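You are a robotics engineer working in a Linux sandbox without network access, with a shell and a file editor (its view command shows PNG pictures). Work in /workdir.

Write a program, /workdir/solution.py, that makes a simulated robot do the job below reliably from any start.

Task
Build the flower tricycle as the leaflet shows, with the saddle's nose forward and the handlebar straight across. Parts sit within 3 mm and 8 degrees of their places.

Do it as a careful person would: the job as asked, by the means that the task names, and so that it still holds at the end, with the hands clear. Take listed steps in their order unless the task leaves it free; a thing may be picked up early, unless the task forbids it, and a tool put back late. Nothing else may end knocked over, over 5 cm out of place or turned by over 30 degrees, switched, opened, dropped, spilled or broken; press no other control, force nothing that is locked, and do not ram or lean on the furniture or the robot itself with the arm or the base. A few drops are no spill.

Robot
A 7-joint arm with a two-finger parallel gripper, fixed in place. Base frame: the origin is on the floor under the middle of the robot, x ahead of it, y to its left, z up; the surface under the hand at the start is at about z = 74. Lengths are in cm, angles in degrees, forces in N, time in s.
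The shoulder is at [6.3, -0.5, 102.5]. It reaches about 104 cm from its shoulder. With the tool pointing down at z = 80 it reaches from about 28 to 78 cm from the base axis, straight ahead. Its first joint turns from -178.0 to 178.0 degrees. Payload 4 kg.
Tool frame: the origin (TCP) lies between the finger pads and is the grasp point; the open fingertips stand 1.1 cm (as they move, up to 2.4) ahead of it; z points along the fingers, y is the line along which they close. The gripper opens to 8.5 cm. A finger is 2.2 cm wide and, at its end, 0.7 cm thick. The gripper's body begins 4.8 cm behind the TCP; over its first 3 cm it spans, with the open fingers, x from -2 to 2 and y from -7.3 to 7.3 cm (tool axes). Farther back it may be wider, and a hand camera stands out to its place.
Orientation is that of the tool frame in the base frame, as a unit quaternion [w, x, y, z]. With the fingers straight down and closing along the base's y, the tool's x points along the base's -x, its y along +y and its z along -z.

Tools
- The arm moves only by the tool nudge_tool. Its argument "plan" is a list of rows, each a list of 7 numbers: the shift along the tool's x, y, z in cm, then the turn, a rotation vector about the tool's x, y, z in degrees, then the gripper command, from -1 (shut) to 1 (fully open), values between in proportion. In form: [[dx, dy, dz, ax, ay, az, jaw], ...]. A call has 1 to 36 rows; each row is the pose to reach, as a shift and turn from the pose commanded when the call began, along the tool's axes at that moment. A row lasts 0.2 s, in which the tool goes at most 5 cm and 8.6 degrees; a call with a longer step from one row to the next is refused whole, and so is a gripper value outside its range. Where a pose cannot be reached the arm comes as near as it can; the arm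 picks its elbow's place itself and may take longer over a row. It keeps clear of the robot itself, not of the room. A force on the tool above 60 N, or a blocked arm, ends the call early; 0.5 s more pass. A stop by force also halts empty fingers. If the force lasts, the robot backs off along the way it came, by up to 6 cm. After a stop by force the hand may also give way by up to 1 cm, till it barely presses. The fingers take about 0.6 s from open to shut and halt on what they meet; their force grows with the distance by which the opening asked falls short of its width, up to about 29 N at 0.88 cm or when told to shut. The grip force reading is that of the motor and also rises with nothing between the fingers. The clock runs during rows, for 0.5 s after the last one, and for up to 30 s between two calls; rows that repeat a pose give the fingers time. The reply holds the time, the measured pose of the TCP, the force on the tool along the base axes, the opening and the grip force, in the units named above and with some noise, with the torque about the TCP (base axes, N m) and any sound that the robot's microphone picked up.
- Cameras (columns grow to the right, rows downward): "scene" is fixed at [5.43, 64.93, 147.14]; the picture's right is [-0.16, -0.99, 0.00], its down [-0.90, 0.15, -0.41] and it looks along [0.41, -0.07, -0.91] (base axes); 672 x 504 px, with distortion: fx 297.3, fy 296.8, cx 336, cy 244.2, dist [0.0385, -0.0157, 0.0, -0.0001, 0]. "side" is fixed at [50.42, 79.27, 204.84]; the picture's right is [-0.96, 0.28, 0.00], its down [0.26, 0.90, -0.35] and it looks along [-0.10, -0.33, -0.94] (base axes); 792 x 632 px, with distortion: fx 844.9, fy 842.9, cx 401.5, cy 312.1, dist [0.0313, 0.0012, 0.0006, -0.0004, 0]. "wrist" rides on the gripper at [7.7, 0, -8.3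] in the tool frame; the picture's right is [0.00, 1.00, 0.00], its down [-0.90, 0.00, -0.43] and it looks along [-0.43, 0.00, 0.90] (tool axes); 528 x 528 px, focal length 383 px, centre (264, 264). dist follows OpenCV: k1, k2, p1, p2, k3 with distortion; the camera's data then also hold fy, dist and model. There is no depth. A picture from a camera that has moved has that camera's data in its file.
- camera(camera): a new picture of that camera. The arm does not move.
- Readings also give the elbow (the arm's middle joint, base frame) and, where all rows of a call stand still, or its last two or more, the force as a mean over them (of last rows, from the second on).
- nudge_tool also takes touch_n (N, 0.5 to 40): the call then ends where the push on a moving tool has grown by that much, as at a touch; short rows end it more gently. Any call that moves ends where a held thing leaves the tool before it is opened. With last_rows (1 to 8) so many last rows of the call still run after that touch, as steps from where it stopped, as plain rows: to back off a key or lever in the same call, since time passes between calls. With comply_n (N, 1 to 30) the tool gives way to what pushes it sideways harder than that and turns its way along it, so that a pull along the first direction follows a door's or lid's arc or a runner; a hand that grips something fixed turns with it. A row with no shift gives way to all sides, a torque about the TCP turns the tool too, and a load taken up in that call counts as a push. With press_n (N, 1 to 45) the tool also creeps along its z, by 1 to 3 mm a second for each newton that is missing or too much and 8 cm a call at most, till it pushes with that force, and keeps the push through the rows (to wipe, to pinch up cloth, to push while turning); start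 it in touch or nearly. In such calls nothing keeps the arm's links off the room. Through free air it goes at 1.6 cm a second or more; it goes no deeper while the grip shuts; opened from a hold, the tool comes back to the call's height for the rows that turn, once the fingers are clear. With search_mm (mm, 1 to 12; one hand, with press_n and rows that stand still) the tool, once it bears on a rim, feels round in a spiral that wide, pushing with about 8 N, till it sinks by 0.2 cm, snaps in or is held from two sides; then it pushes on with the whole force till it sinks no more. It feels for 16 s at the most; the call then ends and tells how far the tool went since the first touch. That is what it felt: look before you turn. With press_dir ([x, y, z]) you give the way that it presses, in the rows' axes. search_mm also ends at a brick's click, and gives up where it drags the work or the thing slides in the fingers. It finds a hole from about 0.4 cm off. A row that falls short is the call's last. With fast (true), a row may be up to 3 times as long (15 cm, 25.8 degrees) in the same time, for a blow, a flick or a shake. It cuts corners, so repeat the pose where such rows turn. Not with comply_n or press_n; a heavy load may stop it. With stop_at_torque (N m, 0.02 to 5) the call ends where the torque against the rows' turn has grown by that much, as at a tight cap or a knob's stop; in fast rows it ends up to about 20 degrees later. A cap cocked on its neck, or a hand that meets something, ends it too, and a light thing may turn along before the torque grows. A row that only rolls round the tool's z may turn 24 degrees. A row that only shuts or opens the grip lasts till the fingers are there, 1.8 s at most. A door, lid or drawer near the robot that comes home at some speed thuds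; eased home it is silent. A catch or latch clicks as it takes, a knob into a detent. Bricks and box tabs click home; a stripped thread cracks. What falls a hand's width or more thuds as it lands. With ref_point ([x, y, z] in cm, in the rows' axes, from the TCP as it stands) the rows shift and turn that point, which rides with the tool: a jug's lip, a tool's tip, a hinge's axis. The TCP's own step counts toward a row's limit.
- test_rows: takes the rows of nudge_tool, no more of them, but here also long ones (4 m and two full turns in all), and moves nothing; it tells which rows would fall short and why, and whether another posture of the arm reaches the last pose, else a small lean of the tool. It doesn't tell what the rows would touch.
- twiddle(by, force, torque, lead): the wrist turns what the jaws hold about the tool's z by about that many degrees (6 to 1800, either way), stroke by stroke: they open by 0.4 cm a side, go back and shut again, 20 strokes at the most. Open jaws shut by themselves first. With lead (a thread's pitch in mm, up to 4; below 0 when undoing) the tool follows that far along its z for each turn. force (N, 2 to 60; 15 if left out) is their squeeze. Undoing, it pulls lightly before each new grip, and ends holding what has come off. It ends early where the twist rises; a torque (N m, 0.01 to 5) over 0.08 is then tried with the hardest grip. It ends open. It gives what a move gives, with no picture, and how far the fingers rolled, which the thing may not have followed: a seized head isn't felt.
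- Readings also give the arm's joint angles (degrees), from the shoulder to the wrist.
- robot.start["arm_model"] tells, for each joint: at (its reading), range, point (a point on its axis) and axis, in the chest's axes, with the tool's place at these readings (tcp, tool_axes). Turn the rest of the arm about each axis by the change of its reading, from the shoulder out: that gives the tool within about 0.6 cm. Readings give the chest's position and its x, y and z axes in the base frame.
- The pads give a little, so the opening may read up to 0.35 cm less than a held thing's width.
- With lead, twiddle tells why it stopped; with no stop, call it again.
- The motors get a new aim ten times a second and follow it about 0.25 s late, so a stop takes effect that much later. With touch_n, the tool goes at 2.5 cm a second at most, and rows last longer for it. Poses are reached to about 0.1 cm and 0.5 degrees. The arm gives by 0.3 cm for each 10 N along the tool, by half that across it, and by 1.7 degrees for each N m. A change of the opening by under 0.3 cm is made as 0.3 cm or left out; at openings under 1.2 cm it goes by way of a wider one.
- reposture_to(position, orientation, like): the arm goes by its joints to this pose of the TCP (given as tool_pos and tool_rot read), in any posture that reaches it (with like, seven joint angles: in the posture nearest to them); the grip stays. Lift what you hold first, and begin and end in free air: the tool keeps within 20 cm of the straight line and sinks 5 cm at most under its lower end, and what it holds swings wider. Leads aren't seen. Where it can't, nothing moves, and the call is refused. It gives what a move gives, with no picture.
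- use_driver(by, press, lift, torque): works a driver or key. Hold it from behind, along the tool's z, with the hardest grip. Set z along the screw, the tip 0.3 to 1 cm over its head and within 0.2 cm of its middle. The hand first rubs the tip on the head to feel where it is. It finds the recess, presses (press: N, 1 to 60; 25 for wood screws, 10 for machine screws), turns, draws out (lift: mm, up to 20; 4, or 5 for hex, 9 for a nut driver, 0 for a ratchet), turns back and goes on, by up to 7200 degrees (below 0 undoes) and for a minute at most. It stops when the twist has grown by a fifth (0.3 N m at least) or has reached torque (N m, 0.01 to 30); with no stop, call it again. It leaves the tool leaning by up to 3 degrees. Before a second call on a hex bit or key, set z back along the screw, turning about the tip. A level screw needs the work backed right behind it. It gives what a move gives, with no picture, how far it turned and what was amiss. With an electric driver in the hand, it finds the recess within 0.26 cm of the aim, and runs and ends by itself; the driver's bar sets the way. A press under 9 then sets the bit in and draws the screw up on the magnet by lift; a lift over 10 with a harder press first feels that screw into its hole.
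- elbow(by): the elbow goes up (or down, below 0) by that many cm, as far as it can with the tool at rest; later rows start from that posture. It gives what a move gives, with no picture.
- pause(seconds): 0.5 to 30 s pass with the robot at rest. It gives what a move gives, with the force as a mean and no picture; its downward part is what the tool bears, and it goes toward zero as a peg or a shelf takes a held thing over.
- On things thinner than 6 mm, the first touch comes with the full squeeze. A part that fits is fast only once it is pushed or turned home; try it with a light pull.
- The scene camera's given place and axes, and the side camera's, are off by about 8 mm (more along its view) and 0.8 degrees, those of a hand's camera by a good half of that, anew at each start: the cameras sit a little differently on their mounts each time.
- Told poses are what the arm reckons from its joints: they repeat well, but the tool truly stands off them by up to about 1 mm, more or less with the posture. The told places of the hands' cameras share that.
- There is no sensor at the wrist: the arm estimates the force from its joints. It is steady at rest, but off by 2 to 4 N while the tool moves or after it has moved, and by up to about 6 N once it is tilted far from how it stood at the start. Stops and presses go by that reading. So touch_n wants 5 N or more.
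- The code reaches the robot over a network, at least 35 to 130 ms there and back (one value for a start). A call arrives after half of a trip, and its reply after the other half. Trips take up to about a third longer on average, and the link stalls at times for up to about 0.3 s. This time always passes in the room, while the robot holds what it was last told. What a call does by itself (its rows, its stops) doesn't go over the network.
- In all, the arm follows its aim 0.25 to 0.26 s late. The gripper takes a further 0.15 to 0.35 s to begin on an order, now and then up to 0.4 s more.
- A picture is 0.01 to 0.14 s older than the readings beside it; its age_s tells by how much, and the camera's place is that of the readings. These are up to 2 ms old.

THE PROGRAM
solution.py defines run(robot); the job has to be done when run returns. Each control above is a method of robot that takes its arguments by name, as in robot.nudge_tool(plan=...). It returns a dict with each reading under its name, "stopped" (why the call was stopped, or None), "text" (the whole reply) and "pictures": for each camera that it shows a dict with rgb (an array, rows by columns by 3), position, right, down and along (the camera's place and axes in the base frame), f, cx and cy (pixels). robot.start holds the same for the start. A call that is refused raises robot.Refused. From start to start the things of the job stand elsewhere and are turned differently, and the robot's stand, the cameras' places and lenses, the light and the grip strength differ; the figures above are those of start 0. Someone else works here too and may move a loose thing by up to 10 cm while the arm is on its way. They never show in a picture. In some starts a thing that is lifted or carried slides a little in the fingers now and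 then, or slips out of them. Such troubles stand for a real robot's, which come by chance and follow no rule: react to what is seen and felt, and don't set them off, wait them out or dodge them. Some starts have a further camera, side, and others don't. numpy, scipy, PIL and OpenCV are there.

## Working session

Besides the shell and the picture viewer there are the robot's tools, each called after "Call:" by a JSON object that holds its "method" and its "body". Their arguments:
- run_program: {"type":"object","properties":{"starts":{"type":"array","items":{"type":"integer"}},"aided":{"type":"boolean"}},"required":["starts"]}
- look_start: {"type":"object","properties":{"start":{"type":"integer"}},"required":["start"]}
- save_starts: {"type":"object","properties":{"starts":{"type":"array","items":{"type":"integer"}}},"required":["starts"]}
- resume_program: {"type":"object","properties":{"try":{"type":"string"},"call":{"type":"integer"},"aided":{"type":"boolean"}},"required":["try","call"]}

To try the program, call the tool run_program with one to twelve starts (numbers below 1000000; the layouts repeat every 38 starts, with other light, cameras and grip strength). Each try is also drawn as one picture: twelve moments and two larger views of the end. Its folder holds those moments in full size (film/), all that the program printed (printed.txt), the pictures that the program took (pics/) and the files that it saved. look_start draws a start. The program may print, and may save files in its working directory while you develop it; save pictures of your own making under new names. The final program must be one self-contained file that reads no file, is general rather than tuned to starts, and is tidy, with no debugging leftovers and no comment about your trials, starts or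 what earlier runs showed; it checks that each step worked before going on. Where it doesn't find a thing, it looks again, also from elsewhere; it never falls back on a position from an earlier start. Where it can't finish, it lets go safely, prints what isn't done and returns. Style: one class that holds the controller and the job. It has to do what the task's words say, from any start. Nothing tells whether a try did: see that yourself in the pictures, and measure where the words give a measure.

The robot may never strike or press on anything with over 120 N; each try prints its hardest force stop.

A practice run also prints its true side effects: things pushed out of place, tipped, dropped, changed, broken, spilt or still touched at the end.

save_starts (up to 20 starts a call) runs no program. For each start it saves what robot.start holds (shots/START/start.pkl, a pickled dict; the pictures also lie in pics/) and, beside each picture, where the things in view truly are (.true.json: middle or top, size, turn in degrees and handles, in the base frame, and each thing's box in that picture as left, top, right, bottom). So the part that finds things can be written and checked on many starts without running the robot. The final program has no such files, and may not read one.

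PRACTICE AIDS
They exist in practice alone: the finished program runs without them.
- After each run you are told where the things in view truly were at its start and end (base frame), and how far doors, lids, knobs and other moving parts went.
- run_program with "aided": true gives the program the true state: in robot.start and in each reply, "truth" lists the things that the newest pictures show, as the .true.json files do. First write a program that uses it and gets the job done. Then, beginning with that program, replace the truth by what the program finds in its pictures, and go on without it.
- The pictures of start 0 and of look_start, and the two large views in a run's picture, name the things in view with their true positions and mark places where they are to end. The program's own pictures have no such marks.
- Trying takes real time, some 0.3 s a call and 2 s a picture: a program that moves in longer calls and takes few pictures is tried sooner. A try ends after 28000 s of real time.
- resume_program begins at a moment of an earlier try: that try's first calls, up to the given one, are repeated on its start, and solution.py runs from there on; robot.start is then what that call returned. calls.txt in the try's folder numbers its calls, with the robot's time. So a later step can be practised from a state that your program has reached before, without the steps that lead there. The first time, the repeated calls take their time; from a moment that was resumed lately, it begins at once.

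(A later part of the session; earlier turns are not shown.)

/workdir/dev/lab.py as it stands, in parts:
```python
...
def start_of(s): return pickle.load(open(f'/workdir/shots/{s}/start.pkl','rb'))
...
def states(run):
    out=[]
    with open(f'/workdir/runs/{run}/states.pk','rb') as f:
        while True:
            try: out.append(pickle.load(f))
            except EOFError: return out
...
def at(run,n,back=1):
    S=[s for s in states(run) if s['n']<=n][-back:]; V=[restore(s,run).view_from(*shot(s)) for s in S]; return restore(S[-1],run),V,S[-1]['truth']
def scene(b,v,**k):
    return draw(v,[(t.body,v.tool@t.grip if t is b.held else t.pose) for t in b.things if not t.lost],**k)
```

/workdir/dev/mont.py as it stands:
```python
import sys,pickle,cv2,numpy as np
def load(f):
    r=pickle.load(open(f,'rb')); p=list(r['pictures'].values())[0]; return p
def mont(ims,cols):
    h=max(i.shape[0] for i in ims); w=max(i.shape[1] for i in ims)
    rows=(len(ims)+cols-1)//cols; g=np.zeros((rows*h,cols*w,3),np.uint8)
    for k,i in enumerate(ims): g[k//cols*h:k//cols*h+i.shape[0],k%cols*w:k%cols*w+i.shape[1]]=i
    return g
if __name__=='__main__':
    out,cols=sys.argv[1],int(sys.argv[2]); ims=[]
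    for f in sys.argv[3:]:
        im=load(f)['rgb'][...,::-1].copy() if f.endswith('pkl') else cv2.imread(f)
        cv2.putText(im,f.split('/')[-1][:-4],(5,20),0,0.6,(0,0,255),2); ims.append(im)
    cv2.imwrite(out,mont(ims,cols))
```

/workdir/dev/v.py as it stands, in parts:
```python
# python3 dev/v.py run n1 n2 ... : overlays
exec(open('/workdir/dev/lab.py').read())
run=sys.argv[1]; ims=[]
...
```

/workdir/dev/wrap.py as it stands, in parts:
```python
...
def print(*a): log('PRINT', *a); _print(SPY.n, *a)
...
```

View /tmp/v.png

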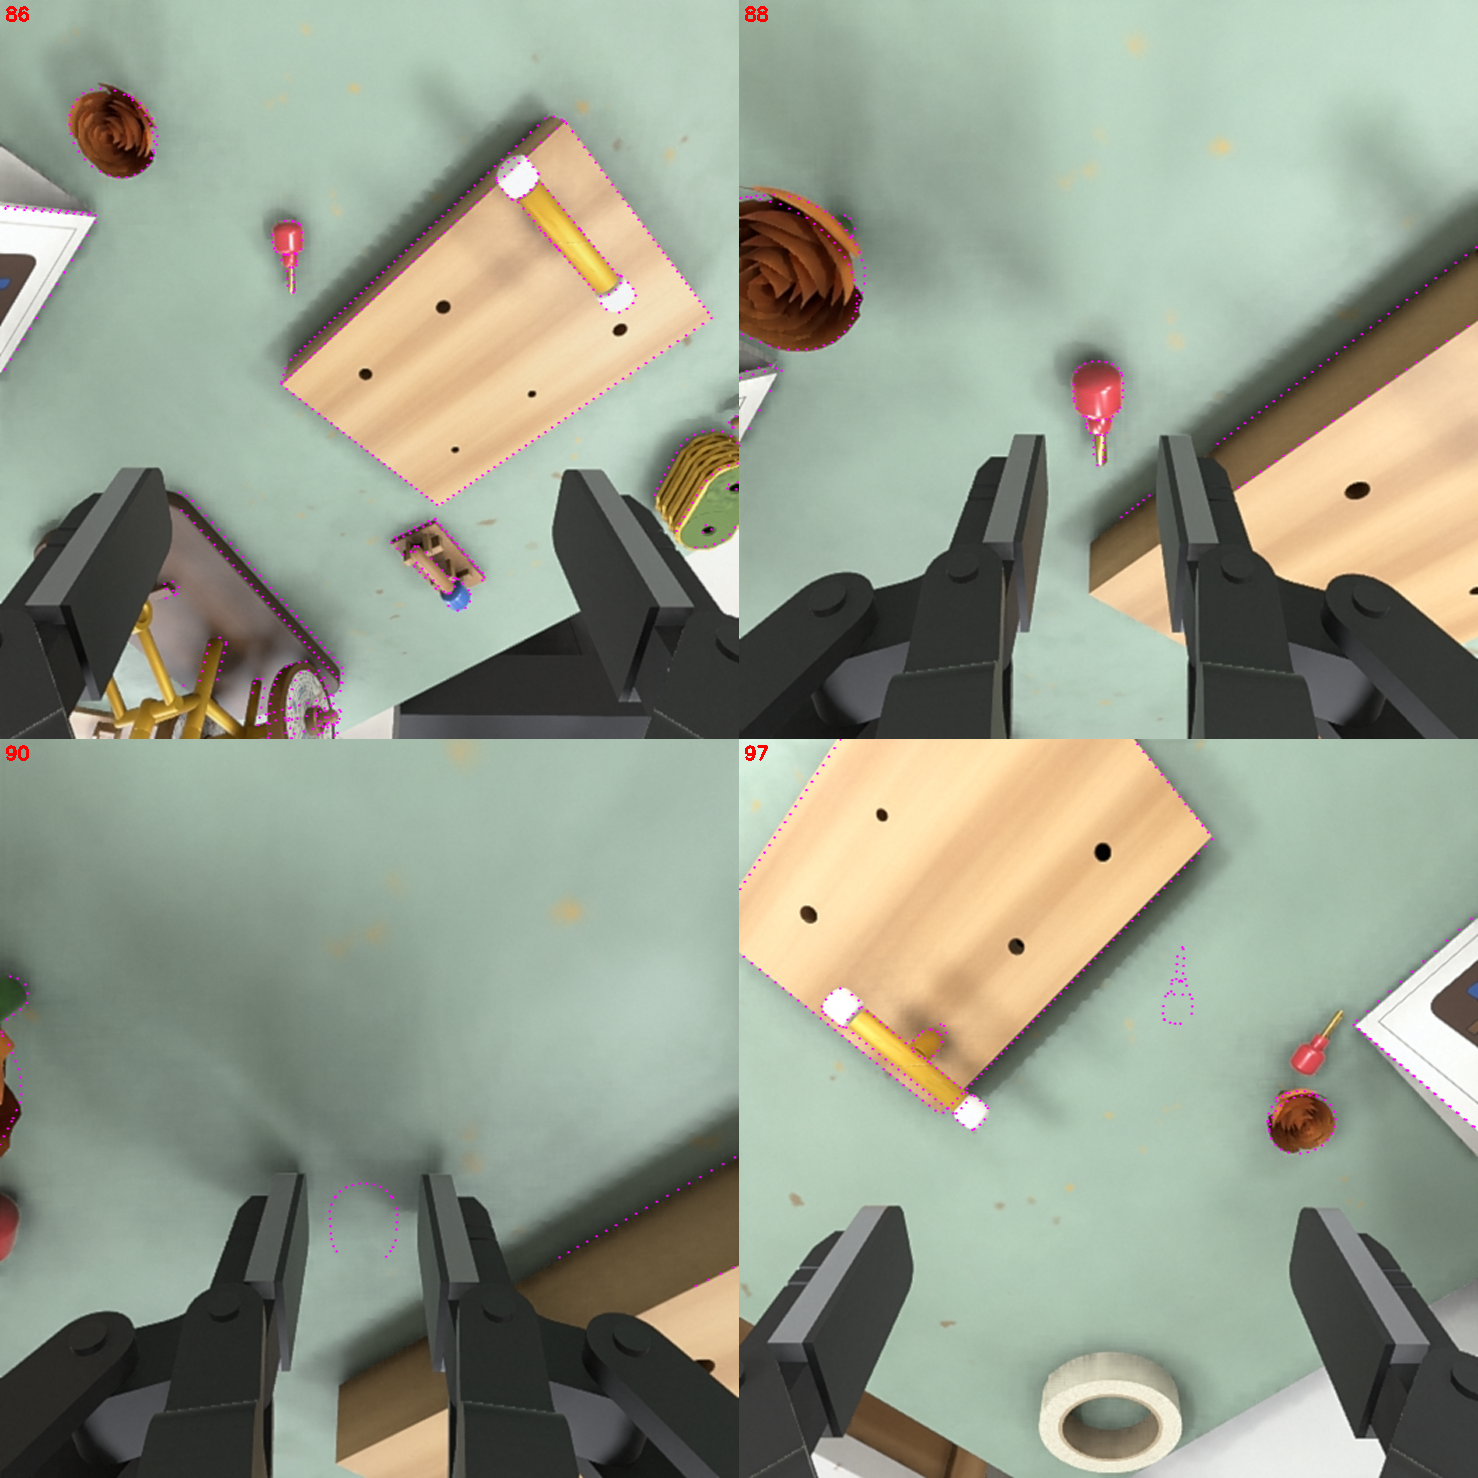

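```bash
cd /workdir && cut -c1-200 runs/011_start18/log.txt | grep -v PICTURE | awk '$1>=66 && $1<=160'
```

```text
66 171   repos 0  [42.43 40.9  95.4 ] F [0.8, -1.6, -2.5] w 2.3 0.0 [48 36 -1 72  1 72 10]  
67 172   nudge 3  [42.45 40.85 95.43] F [1.8, -1.9, -2.1] w 8.53 0.0 [47 36 -1 72  1 72 10]  
68 172 locate wheel 1 moved [ 0.13 -0.06 -0.    0.07  0.13  1.22] err [0.07 0.01 0.03]
69 175   nudge 4  [45.98 38.69 89.15] F [2.1, -0.1, 0.5] w 2.56 0.1 [43 41 -2 76  1 64 15]  
70 175 locate wheel 2 moved [-0.05  0.02  0.   -0.24 -0.4  -0.  ] err [0.02 0.02 0.03]
71 178   nudge 12 {'touch_n': 9} [45.94 38.8  84.07] F [1.1, -1.4, -2.1] w 2.56 0.1 [44 44 -1 80  2 56 14]  
73 180   nudge 3  [45.94 38.81 84.1 ] F [1.0, -1.4, -1.8] w 1.4 28.8 [44 44 -1 80  2 56 14]  
74 182   nudge 5  [45.9  38.74 87.1 ] F [0.0, -1.0, -1.9] w 1.4 28.9 [44 42 -1 78  2 60 14]  
75 184   nudge 5  [ 45.89  38.74 102.55] F [1.3, 0.7, -2.8] w 1.4 28.6 [43 35 -2 61  2 84 14]  
76 190   repos 0  [ 46.02   0.61 103.07] F [1.5, -1.2, -2.5] w 0.5 0.1 [   2   14    2   94    0   72 -109] the held thing left the tool; the commanded pose is now the measured one ['heard: thud', 'st
76 190 PRINT right rear wheel: the wheel left the fingers
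77 192   nudge 3  [ 45.98   0.71 103.05] F [2.6, -0.1, -3.3] w 8.53 0.1 [   2   14    1   94    0   72 -109]  
78 198   repos 0  [ 36.87   0.53 107.66] F [1.8, -1.1, -2.8] w 8.53 0.1 [  2 -20   1 122   1  50  -1]  
79 198 PLAN right rear wheel to right rear wheel cost 1.8 w 1.46 0 0 cpu 2
80 206   repos 0  [42.46  2.41 95.42] F [0.6, -0.2, -0.3] w 8.53 0.1 [  2  14  -1 109   0  57  70]  
81 206 locate wheel 1 moved [ 0.05  0.01 -0.   -0.07 -0.26 -0.22] err [0.06 0.03 0.02]
82 210   nudge 4  [46.36  1.33 88.52] F [1.7, -0.4, -2.1] w 2.59 0.0 [  1  24  -1 109   1  47  71]  
83 210 locate wheel 2 moved [ 0.   -0.01 -0.    0.08  0.26 -0.36] err [0.06 0.02 0.02]
84 215   nudge 12 {'touch_n': 9} [46.33  1.32 83.5 ] F [2.1, -0.6, -2.3] w 2.59 0.0 [  1  30  -1 112   1  38  71]  
86 217   nudge 3  [46.33  1.31 83.51] F [2.5, -0.6, -2.2] w 1.4 32.0 [  1  29  -1 112   1  38  71]  
87 218   nudge 5  [46.36  1.3  86.54] F [1.8, -1.6, -1.3] w 1.4 31.9 [  0  26  -2 110   1  43  71]  
88 220   nudge 5  [ 46.35   1.24 102.52] F [1.2, -0.9, -2.2] w 1.4 31.4 [ 0 14 -2 94  0 71 72]  
89 222   repos 0  [ 41.79  -5.37 102.49] F [1.9, -1.2, -0.5] w 1.4 31.4 [ -8   9   1 101   0  70  44]  
90 222 locate frame 1 moved [-0.02 -0.    0.01  0.04  0.27 -0.33] err [0.04 0.06 0.03]
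90 222 grip wheel [-0.11  0.01  0.54 -0.03 -1.36  0.08] err [-0.05 -0.01  0.09]
91 225   nudge 8  [41.76 -5.35 88.68] F [2.8, -1.7, -2.6] w 1.4 32.2 [ -9  19   1 116  -1  44  45]  
92 225 locate frame 2 moved [-0.    0.01 -0.    0.16  0.05  0.01] err [0.04 0.07 0.03]
92 225 grip wheel [-0.    0.    0.01 -0.07 -0.03 -0.03] err [-0.04 -0.03  0.04]
93 226   nudge 3  [40.59 -3.8  85.62] F [2.4, -0.9, -3.3] w 1.4 31.8 [ -7  21   0 122  -2  36  44]  
94 226 locate frame 3 moved [ 0.   -0.01  0.    0.17  0.12 -0.1 ] err [0.04 0.06 0.03]
94 226 grip wheel [ 0.   -0.01 -0.    0.04 -0.    0.06] err [-0.05  0.04  0.02]
95 228   nudge 2  [40.63 -3.82 85.64] F [1.9, -1.0, -1.7] w 1.4 32.2 [ -8  22   0 121  -2  37  44]  
96 232   nudge 20 {'touch_n': 8} [37.74  0.38 85.65] F [1.0, -4.5, -0.7] w 1.4 31.6 [ -1  18  -1 127  -1  34  36]  
97 234   nudge 3  [37.73  0.53 85.64] F [1.6, -1.8, -1.1] w 2.3 0.1 [ -1  19  -1 126  -1  35  36]  
98 236   nudge 6  [37.66  0.37 90.68] F [1.0, 0.5, -2.3] w 2.3 0.0 [ -1  12  -1 122  -1  45  36]  
98 236 PLAN left linchpin to left linchpin cost 5.9 w 1.58 -15 75 cpu 2
99 239   nudge 2  [37.66  0.37 95.48] F [-0.1, -0.6, -0.8] w 2.3 0.2 [ -1   8  -1 117  -1  55  36]  
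100 243   repos 0  [56.9   3.65 95.57] F [1.4, 0.1, -1.8] w 2.3 0.0 [11 31 -1 83 13 66 89]  
101 245   nudge 3  [56.89  3.64 95.59] F [1.5, 0.1, -1.7] w 8.5 0.0 [11 31 -1 83 13 66 89]  
102 245 locate pin 1 moved [ 0.11 -0.07 -0.    0.01  0.    0.21] err [ 0.03 -0.06  0.02]
103 247   nudge 6  [60.83  4.95 81.8 ] F [0.4, 0.3, -1.2] w 2.66 0.0 [14 46  2 85 18 50 81]  
104 247 locate pin 2 moved [-0.01  0.    0.    0.02  0.01  0.32] err [ 0.02 -0.06  0.02]
105 250   nudge 12 {'touch_n': 9} [61.07  3.68 76.92] F [1.0, -0.3, -0.3] w 2.66 0.1 [14 50  4 86 18 44 82]  
107 252   nudge 3  [61.15  3.62 76.84] F [0.5, 1.1, -1.6] w 1.58 32.0 [14 50  4 86 18 44 82]  
108 254   nudge 5  [61.05  3.69 79.87] F [1.4, 0.1, -1.9] w 1.58 31.7 [14 47  3 86 18 47 83]  
109 256   nudge 5  [61.02  3.74 95.89] F [2.8, -0.8, -1.7] w 1.58 32.6 [12 36  0 75 16 69 89]  
110 263   repos 0  [ 61.89  43.71 110.54] F [3.5, -1.0, -3.4] w 1.58 32.2 [ 24  25 -18  97 -59  -5  57]  
111 263 REFUSED reposture_to it found no way there; nothing moved
112 263 REFUSED reposture_to it found no way there; nothing moved
113 268   repos 0  [ 40.6   39.13 118.  ] F [2.5, -0.9, -2.7] w 1.58 31.8 [ 22  15 -12  74 -28  75  56]  
114 270   repos 0  [ 27.96  50.03 125.94] F [2.2, -4.4, -2.8] w 1.58 32.0 [ 28  16 -16  74 -50  75  45]  
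115 272   repos 0  [ 15.36  55.14 136.69] F [3.2, -4.9, -0.7] w 1.58 32.3 [ 33  16 -21  75 -71  75  33]  
116 272 REFUSED reposture_to it found no way there; nothing moved
116 272 PRINT left linchpin: the arm found no way to a pose
116 272 PLAN left linchpin to head tube cost 9.5 w 1.58 -15 75 cpu 0
117 272 REFUSED reposture_to it found no way there; nothing moved
118 277   repos 0  [ 29.44  40.58 104.31] F [1.7, -2.1, -1.3] w 1.58 31.5 [ 44  24  -1  81 -24  81 -47]  
119 283   repos 0  [44.02 13.55 99.55] F [0.5, 0.1, -4.4] w 1.58 32.4 [  55   33   19   88   24   86 -129]  
120 283 locate frame 1 moved [-0.05  0.03 -0.   -0.4  -0.28 -0.16] err [-0.01  0.09  0.03]
120 283 grip pin [-0.01  0.01 -0.01  0.01  0.15  0.04] err [-0.04 -0.02 -0.14]
121 285   nudge 6  [43.98 13.66 96.24] F [1.1, -0.5, -3.1] w 1.58 31.5 [  63   56   23   82   35   98 -139]  
122 285 locate frame 2 moved [ 0.03  0.07 -0.    0.04  0.03 -0.43] err [0.03 0.16 0.03]
122 285 grip pin [-0.02  0.01 -0.01  0.01  0.39  0.04] err [-0.01 -0.16 -0.1 ]
123 287   nudge 4  [44.04 13.56 91.18] F [1.4, -0.4, -4.4] w 1.58 32.4 [  63   61   22   82   33   95 -142]  
124 287 locate frame 3 moved [-0.02 -0.06 -0.    0.03 -0.11  0.38] err [0.   0.1  0.03]
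124 287 grip pin [-0.02 -0.01 -0.1  -0.01 -1.24 -0.01] err [-0.06 -0.06 -0.06]
125 288   nudge 2  [43.99 13.54 91.21] F [0.2, -0.3, -4.3] w 1.58 31.3 [  63   62   22   82   33   95 -142]  
126 291   nudge 11 {'touch_n': 8} [43.91 13.54 88.7 ] F [3.2, -0.4, -0.3] w 1.58 31.9 [  63   64   22   81   32   94 -143] stopped in row 11: the force on the tool changed by as much as was asked; the
127 292   nudge 3  [43.91 13.54 88.7 ] F [3.2, -0.2, -1.4] w 2.45 0.0 [  63   64   22   81   32   94 -143]  
128 294   nudge 6  [43.54 18.37 89.87] F [1.3, -0.6, -3.6] w 2.45 0.2 [  64   66   22   72   30  102 -140]  
128 294 PLAN left linchpin to left linchpin cost 2.3 w 1.58 -8 -8 cpu 8
129 303   nudge 3  [43.48 18.38 97.02] F [3.6, -1.7, -2.9] w 2.45 0.0 [  65   59   24   73   33  106 -136]  
130 307   repos 0  [ 43.12  13.92 100.33] F [2.7, -1.4, -0.7] w 2.45 0.0 [ 44  28  11  86  18  87 -63]  
131 312   repos 0  [41.94 14.91 95.57] F [1.3, 0.4, -1.7] w 2.45 0.0 [22 22 -2 98  2 68 10]  
132 314   nudge 3  [41.94 14.91 95.57] F [1.4, 0.5, -1.7] w 8.53 0.1 [22 22 -2 98  2 68 10]  
133 314 locate pin 1 moved [ 0.1  -0.12  0.01  0.21  0.1   0.  ] err [ 0.05 -0.05  0.02]
134 316   nudge 3  [44.4  11.61 95.26] F [2.2, -2.0, -3.3] w 2.63 0.1 [18 23 -1 96  2 68 15]  
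135 316 locate pin 2 moved [ 0.02 -0.01 -0.    0.05 -0.03 -0.  ] err [ 0.08 -0.06  0.02]
136 319   nudge 12 {'touch_n': 9} [43.86 11.16 90.28] F [0.3, 0.0, -0.8] w 2.63 0.2 [ 18  26   1 102   2  60  16]  
138 321   nudge 3  [43.84 11.21 90.34] F [0.0, 2.2, -0.1] w 1.66 34.7 [ 18  26   1 102   2  60  16]  
139 322   nudge 5  [43.91 11.19 93.34] F [2.6, -0.1, -1.6] w 1.66 34.3 [18 24  1 99  2 65 16]  
140 323   nudge 2  [43.86 11.16 98.14] F [1.5, -0.3, -0.2] w 1.66 34.5 [18 20  0 94  2 73 16]  
141 329   repos 0  [29.89 11.66 99.56] F [1.6, -2.8, -1.5] w 1.66 34.3 [ 22  -1   4 118  -8  65 -69]  
142 329 locate frame 1 moved [ 0.01 -0.08  0.   -0.14  0.06  0.12] err [0.01 0.03 0.03]
142 329 grip pin [ 0.01  0.02  0.01 -0.   -0.12  0.  ] err [-0.05 -0.07 -0.01]
143 331   nudge 6  [30.03 11.49 91.08] F [0.7, -0.5, -0.8] w 1.66 33.6 [ 16   8   0 128 -10  47 -66]  
144 331 locate frame 2 moved [-0.01 -0.04 -0.    0.06  0.01 -0.08] err [ 0.01 -0.02  0.03]
144 331 grip pin [-0.01 -0.01 -0.    0.09 -0.18 -0.02] err [-0.05 -0.07  0.01]
145 332   nudge 4  [29.97 11.48 86.06] F [1.7, -1.5, -1.0] w 1.66 33.4 [ 16  14  -1 133 -12  35 -64]  
146 332 locate frame 3 moved [ 0.02  0.01 -0.   -0.07 -0.08  0.13] err [ 0.03 -0.01  0.03]
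146 332 grip pin [ 0.01  0.   -0.    0.    0.13  0.01] err [-0.07 -0.07 -0.  ]
147 334   nudge 2  [30.   11.49 86.09] F [1.7, -1.5, -1.0] w 1.66 33.7 [ 16  14  -1 133 -12  36 -63]  
148 335   nudge 10 {'touch_n': 8} [30.08 11.55 85.49] F [2.2, -1.9, -1.1] w 1.58 33.2 [ 16  16  -1 133 -12  34 -63] stopped in row 4: the force on the tool changed by as much as was asked; the command
149 336   nudge 2  [30.   11.48 86.14] F [1.9, -1.6, -1.6] w 1.58 32.9 [ 16  14  -1 133 -11  36 -63]  
149 336 PRINT left linchpin: the pin did not go in
149 336 PLAN left linchpin to left linchpin cost 1.6 w 1.58 -7 -7 cpu 0
150 338   nudge 4  [29.95 11.37 98.17] F [1.6, -1.3, -3.2] w 1.58 33.3 [ 17   0   0 120  -8  62 -69]  
151 339   repos 0  [29.96 11.53 99.62] F [2.0, -1.0, -0.8] w 1.58 33.3 [ 17  -1   0 118  -8  66 -70]  
152 339 locate frame 1 moved [-0.04 -0.01  0.01 -0.03  0.09 -0.19] err [-0.02 -0.02  0.03]
152 339 grip pin [-0.02 -0.02 -0.01  0.24 -0.01 -0.02] err [ 0.01 -0.05 -0.01]
153 341   nudge 6  [29.97 11.56 90.96] F [1.8, -1.3, -0.9] w 1.58 33.8 [ 17   8   0 128  -9  47 -66]  
154 341 locate frame 2 moved [ 0.03  0.01 -0.01  0.06 -0.04  0.15] err [ 0.01 -0.01  0.03]
154 341 grip pin [ 0.    0.   -0.   -0.1   0.04  0.  ] err [-0.01 -0.01  0.  ]
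155 343   nudge 4  [29.98 11.51 86.05] F [2.5, -1.7, -1.5] w 1.58 33.0 [ 16  15  -1 133 -11  36 -63]  
156 343 locate frame 3 moved [-0.01  0.   -0.    0.01 -0.03  0.01] err [ 0.   -0.01  0.02]
156 343 grip pin [-0.07  0.01 -0.1   0.05 -6.03 -0.02] err [-0.05 -0.01  0.1 ]
157 344   nudge 2  [29.95 11.7  85.91] F [2.3, -0.1, -1.9] w 1.58 33.8 [ 28  14   5 134  -5  34 -74]  
158 345   nudge 10 {'touch_n': 8} [29.83 11.64 85.6 ] F [0.6, -0.2, 0.5] w 1.58 33.4 [ 28  14   5 134  -5  33 -74] stopped in row 4: the force on the tool changed by as much as was asked; the commande
159 346   nudge 2  [30.07 11.73 85.85] F [0.2, -0.4, -1.3] w 1.58 32.9 [ 28  14   5 134  -4  33 -75]  
159 346 PRINT left linchpin: the pin did not go in
159 346 PLAN left linchpin to head tube cost 2.0 w 1.58 -1 -1 cpu 0
160 348   nudge 4  [29.94 11.66 97.99] F [-0.7, -0.9, -1.6] w 1.58 33.5 [ 29  -1   5 121  -1  61 -79]  
```

```bash
cd /workdir && cat > dev/z.py <<'E'
# python3 dev/z.py run cx cy size n1 n2 ... : raw crop + overlay crop
exec(open('/workdir/dev/lab.py').read())
run=sys.argv[1]; cx,cy,sz=map(int,sys.argv[2:5]); ims=[]; sc=max(1,int(1500/len(sys.argv[5:])/sz)); sc=min(sc,int(560/sz))
for n in sys.argv[5:]:
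    b,V,tr=at(run,int(n)); v=V[-1]
    im=scene(b,v,scale=sc,step=2); raw=cv2.resize(np.ascontiguousarray(v.rgb[...,::-1]),None,fx=sc,fy=sc,interpolation=cv2.INTER_CUBIC)
    c=lambda a:np.ascontiguousarray(a[max(0,cy-sz//2)*sc:(cy+sz//2)*sc,max(0,cx-sz//2)*sc:(cx+sz//2)*sc])
    r=c(raw); cv2.putText(r,n,(5,20),0,0.6,(0,0,255),2); ims.append(np.vstack([r,c(im)]))
cv2.imwrite('/tmp/v.png',np.hstack(ims))
E
export OMP_NUM_THREADS=1 OPENBLAS_NUM_THREADS=1; python3 dev/z.py 011_start18 264 350 160 142 146 156
```

```text
(no output)
```

View /tmp/v.png

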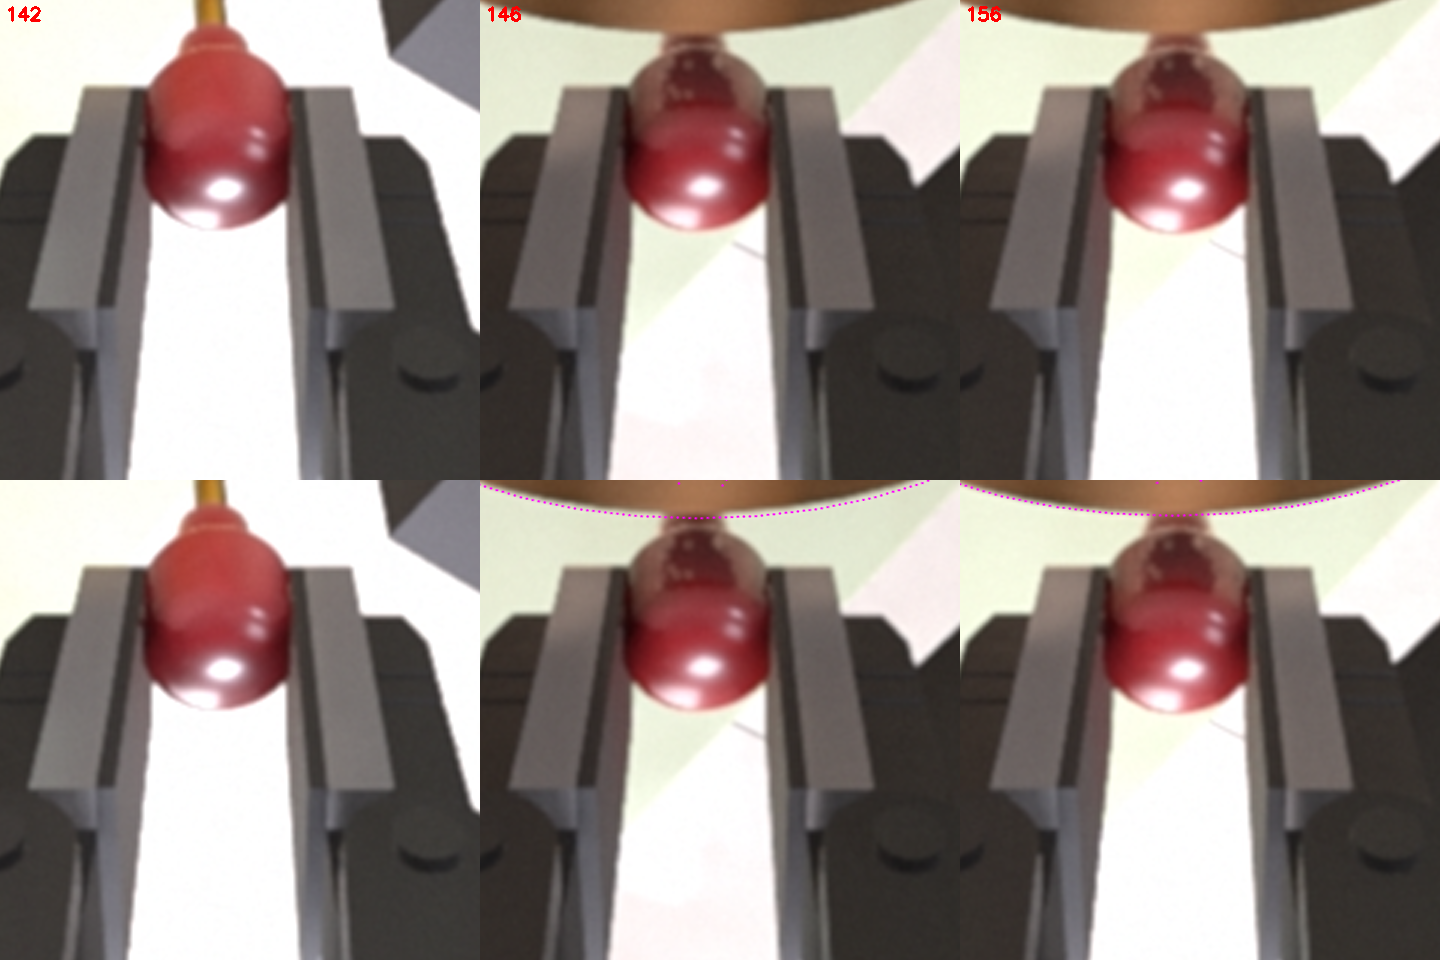

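```bash
cd /workdir && export OMP_NUM_THREADS=1 OPENBLAS_NUM_THREADS=1; python3 - <<'E'
exec(open('/workdir/dev/lab.py').read())
for s in states('011_start18'):
    if s['n']>=120: print(s['n'],[ (t['centre'],t['yaw'],t['tilt']) for t in s['truth'] if 'pin' in t['name'] and 'block' not in t['name'] and t['centre'][2]>78], [ (t['centre'],t['yaw'],t['tilt']) for t in s['truth'] if 'frame' in t['name']])
print(start_of(18)['arm_model']['range'])
print(start_of(18).keys())
E
sed -n '145,150p' runs/011_start18/calls.txt | cut -c1-300; grep -E "^(76|126|148) " runs/011_start18/log.txt | cut -c100-600; cat dev/t6.py
```

```text
120 [([44.1, 12.7, 97.3], 4.0, 34)] [([41.8, 9.9, 80.5], 35.0, 0)]
122 [([44.1, 11.8, 94.8], 1.0, 3)] [([41.8, 9.9, 80.5], 35.0, 0)]
124 [([44.2, 11.7, 89.7], 1.0, 3)] [([41.8, 9.9, 80.5], 35.0, 0)]
133 [([44.1, 11.5, 87.2], 1.0, 5)] [([41.8, 9.9, 80.5], 35.0, 0)]
135 [([44.1, 11.5, 87.2], 1.0, 5)] [([41.8, 9.9, 80.5], 35.0, 0)]
137 [([44.1, 11.5, 87.2], 1.0, 5)] [([41.8, 9.9, 80.5], 35.0, 0)]
142 [([30.2, 11.4, 96.5], -90.0, 3)] [([41.8, 9.9, 80.5], 35.0, 0)]
144 [([30.3, 11.2, 88.0], -90.0, 3)] [([41.8, 9.9, 80.5], 35.0, 0)]
146 [([30.3, 11.2, 83.0], -90.0, 3)] [([41.8, 9.9, 80.5], 35.0, 0)]
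152 [([30.2, 11.2, 96.6], -91.0, 1)] [([41.8, 9.9, 80.5], 35.0, 0)]
154 [([30.2, 11.2, 87.9], -91.0, 1)] [([41.8, 9.9, 80.5], 35.0, 0)]
156 [([30.2, 11.2, 83.0], -91.0, 1)] [([41.8, 9.9, 80.5], 35.0, 0)]
162 [([44.2, 11.5, 96.5], -91.0, 6)] [([41.8, 9.9, 80.5], 35.0, 0)]
164 [([44.1, 11.5, 94.6], -91.0, 6)] [([41.8, 9.9, 80.5], 35.0, 0)]
166 [([44.1, 11.6, 89.6], -91.0, 6)] [([41.8, 9.9, 80.5], 35.0, 0)]
174 [([44.1, 11.5, 87.2], -91.0, 5)] [([41.8, 9.9, 80.5], 35.0, 0)]
176 [([44.1, 11.5, 87.2], -91.0, 5)] [([41.8, 9.9, 80.5], 35.0, 0)]
178 [([44.1, 11.5, 87.2], -91.0, 5)] [([41.8, 9.9, 80.5], 35.0, 0)]
183 [([30.3, 11.0, 96.3], -76.0, 5)] [([41.8, 9.9, 80.5], 35.0, 0)]
185 [([30.0, 11.5, 89.2], -76.0, 2)] [([41.8, 9.9, 80.5], 35.0, 0)]
187 [([30.1, 11.6, 84.1], -76.0, 2)] [([41.8, 9.9, 80.5], 35.0, 0)]
[[-175.0, 175.0], [-126.0, 126.0], [-175.0, 175.0], [2.0, 145.0], [-175.0, 175.0], [-117.0, 117.0], [-175.0, 175.0]]
dict_keys(['stopped', 'text', 't', 'tool_pos', 'tool_rot', 'wrist_force', 'ft_torque', 'width', 'grasp_force', 'joint angles', 'elbow', 'chest position', 'chest axes', 'pictures', 'arm_model'])
145 338.8 s reposture_to
146 338.9 s camera
147 340.9 s nudge_tool
148 341.1 s camera
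149 342.7 s nudge_tool
150 342.8 s camera
72 -109] the held thing left the tool; the commanded pose is now the measured one ['heard: thud', 'stopped: the held thing left the tool; the commanded pose is now the measured one']

22   81   32   94 -143] stopped in row 11: the force on the tool changed by as much as was asked; the commanded pose now lies on the row's line, as far along as the tool got ["stopped in row 11: the force on the tool changed by as much as was asked; the commanded pose now lies on the row's line, as far along as the tool got"]
133 -12  34 -63] stopped in row 4: the force on the tool changed by as much as was asked; the commanded pose now lies on the row's line, as far along as the tool got ["stopped in row 4: the force on the tool changed by as much as was asked; the commanded pose now lies on the row's line, as far along as the tool got"]
exec(open('/workdir/dev/lab.py').read())
import json
def true_things(b,s):
    tr=[]
    for f in glob.glob(f'/workdir/shots/{s}/pics/*.true.json'):
        j=json.load(open(f)); j=j if isinstance(j,list) else j.get('things',j)
        for t in j:
            if not any(t['name']==u['name'] and np.linalg.norm(np.subtract(t['centre'],u['centre']))<0.3 for u in tr): tr.append(t)
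    b.things=[]
    for t in tr:
        k,T=true_pose(t); body=b.kit[k]
        if T is None:
            r=min(body.rests,key=lambda r:abs(angle(r.up,Z)-t['tilt'])+(0 if k!='saddle' else 10*abs(apply(r.pose,body.middle)[2]+74-t['centre'][2])))
            T=pose(Z*74,Z*(t['yaw']))@r.pose; T=shifted(T,(t['centre']-apply(T,body.middle))*[1,1,0])
        b.things.append(SimpleNamespace(kind=k,body=body,pose=T,lost=False))
    L=b.all_of('leaflet'); f=b.all_of('frame')[0].pose
    a=0 if s in (11,12,13,15,18) else 45
    b.table_outline=np.float32([(heading(a)*u+heading(a+90)*v)[:2] for u,v in [(27,-55),(95,-55),(95,55),(27,55)]])
if __name__=='__main__':
  for s in map(int,sys.argv[1:] or range(38)):
    b=TricycleBuilder(SimpleNamespace(start=start_of(s))); true_things(b,s); o=[]; t0=time.time(); fr=b.all_of('frame')[0]
    tg=b.nearer_places(fr)
    if tg: plan=b.plan(fr,tg,40); o.append('PULL%.1f/%.1f'%(gap(plan.goal,fr.pose)[0],plan.cost)); fr.pose=plan.goal
    for slot in b.steps:
        txt=slot.kind[:2]+':'
        for _ in range(4):
            try: plan=b.choose(slot)
            except Stuck as e: txt+='NONE'; break
            p=plan.part; P=plan.lying@plan.grasp; a=angle(P[:3,2],-Z)*(1 if P[2,0]>=-0.01 else -1); G=plan.goal@plan.grasp; c=angle(G[:3,2],-Z)*(1 if G[2,0]>=-0.01 else -1)
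            txt+=f"{plan.cost:.0f}"+(f"({a:.0f},{c:.0f})" if max(abs(a),abs(c))>25 else ''); p.pose=plan.goal; b.parking.part=None
            if plan.target.slot: plan.target.slot.part=p
            if plan.target.slot is slot: break
            txt+='P' if plan.target.slot else 'A'
        o.append(txt)
    print(s,'%.0fs'%(time.time()-t0),*o,flush=True)
```

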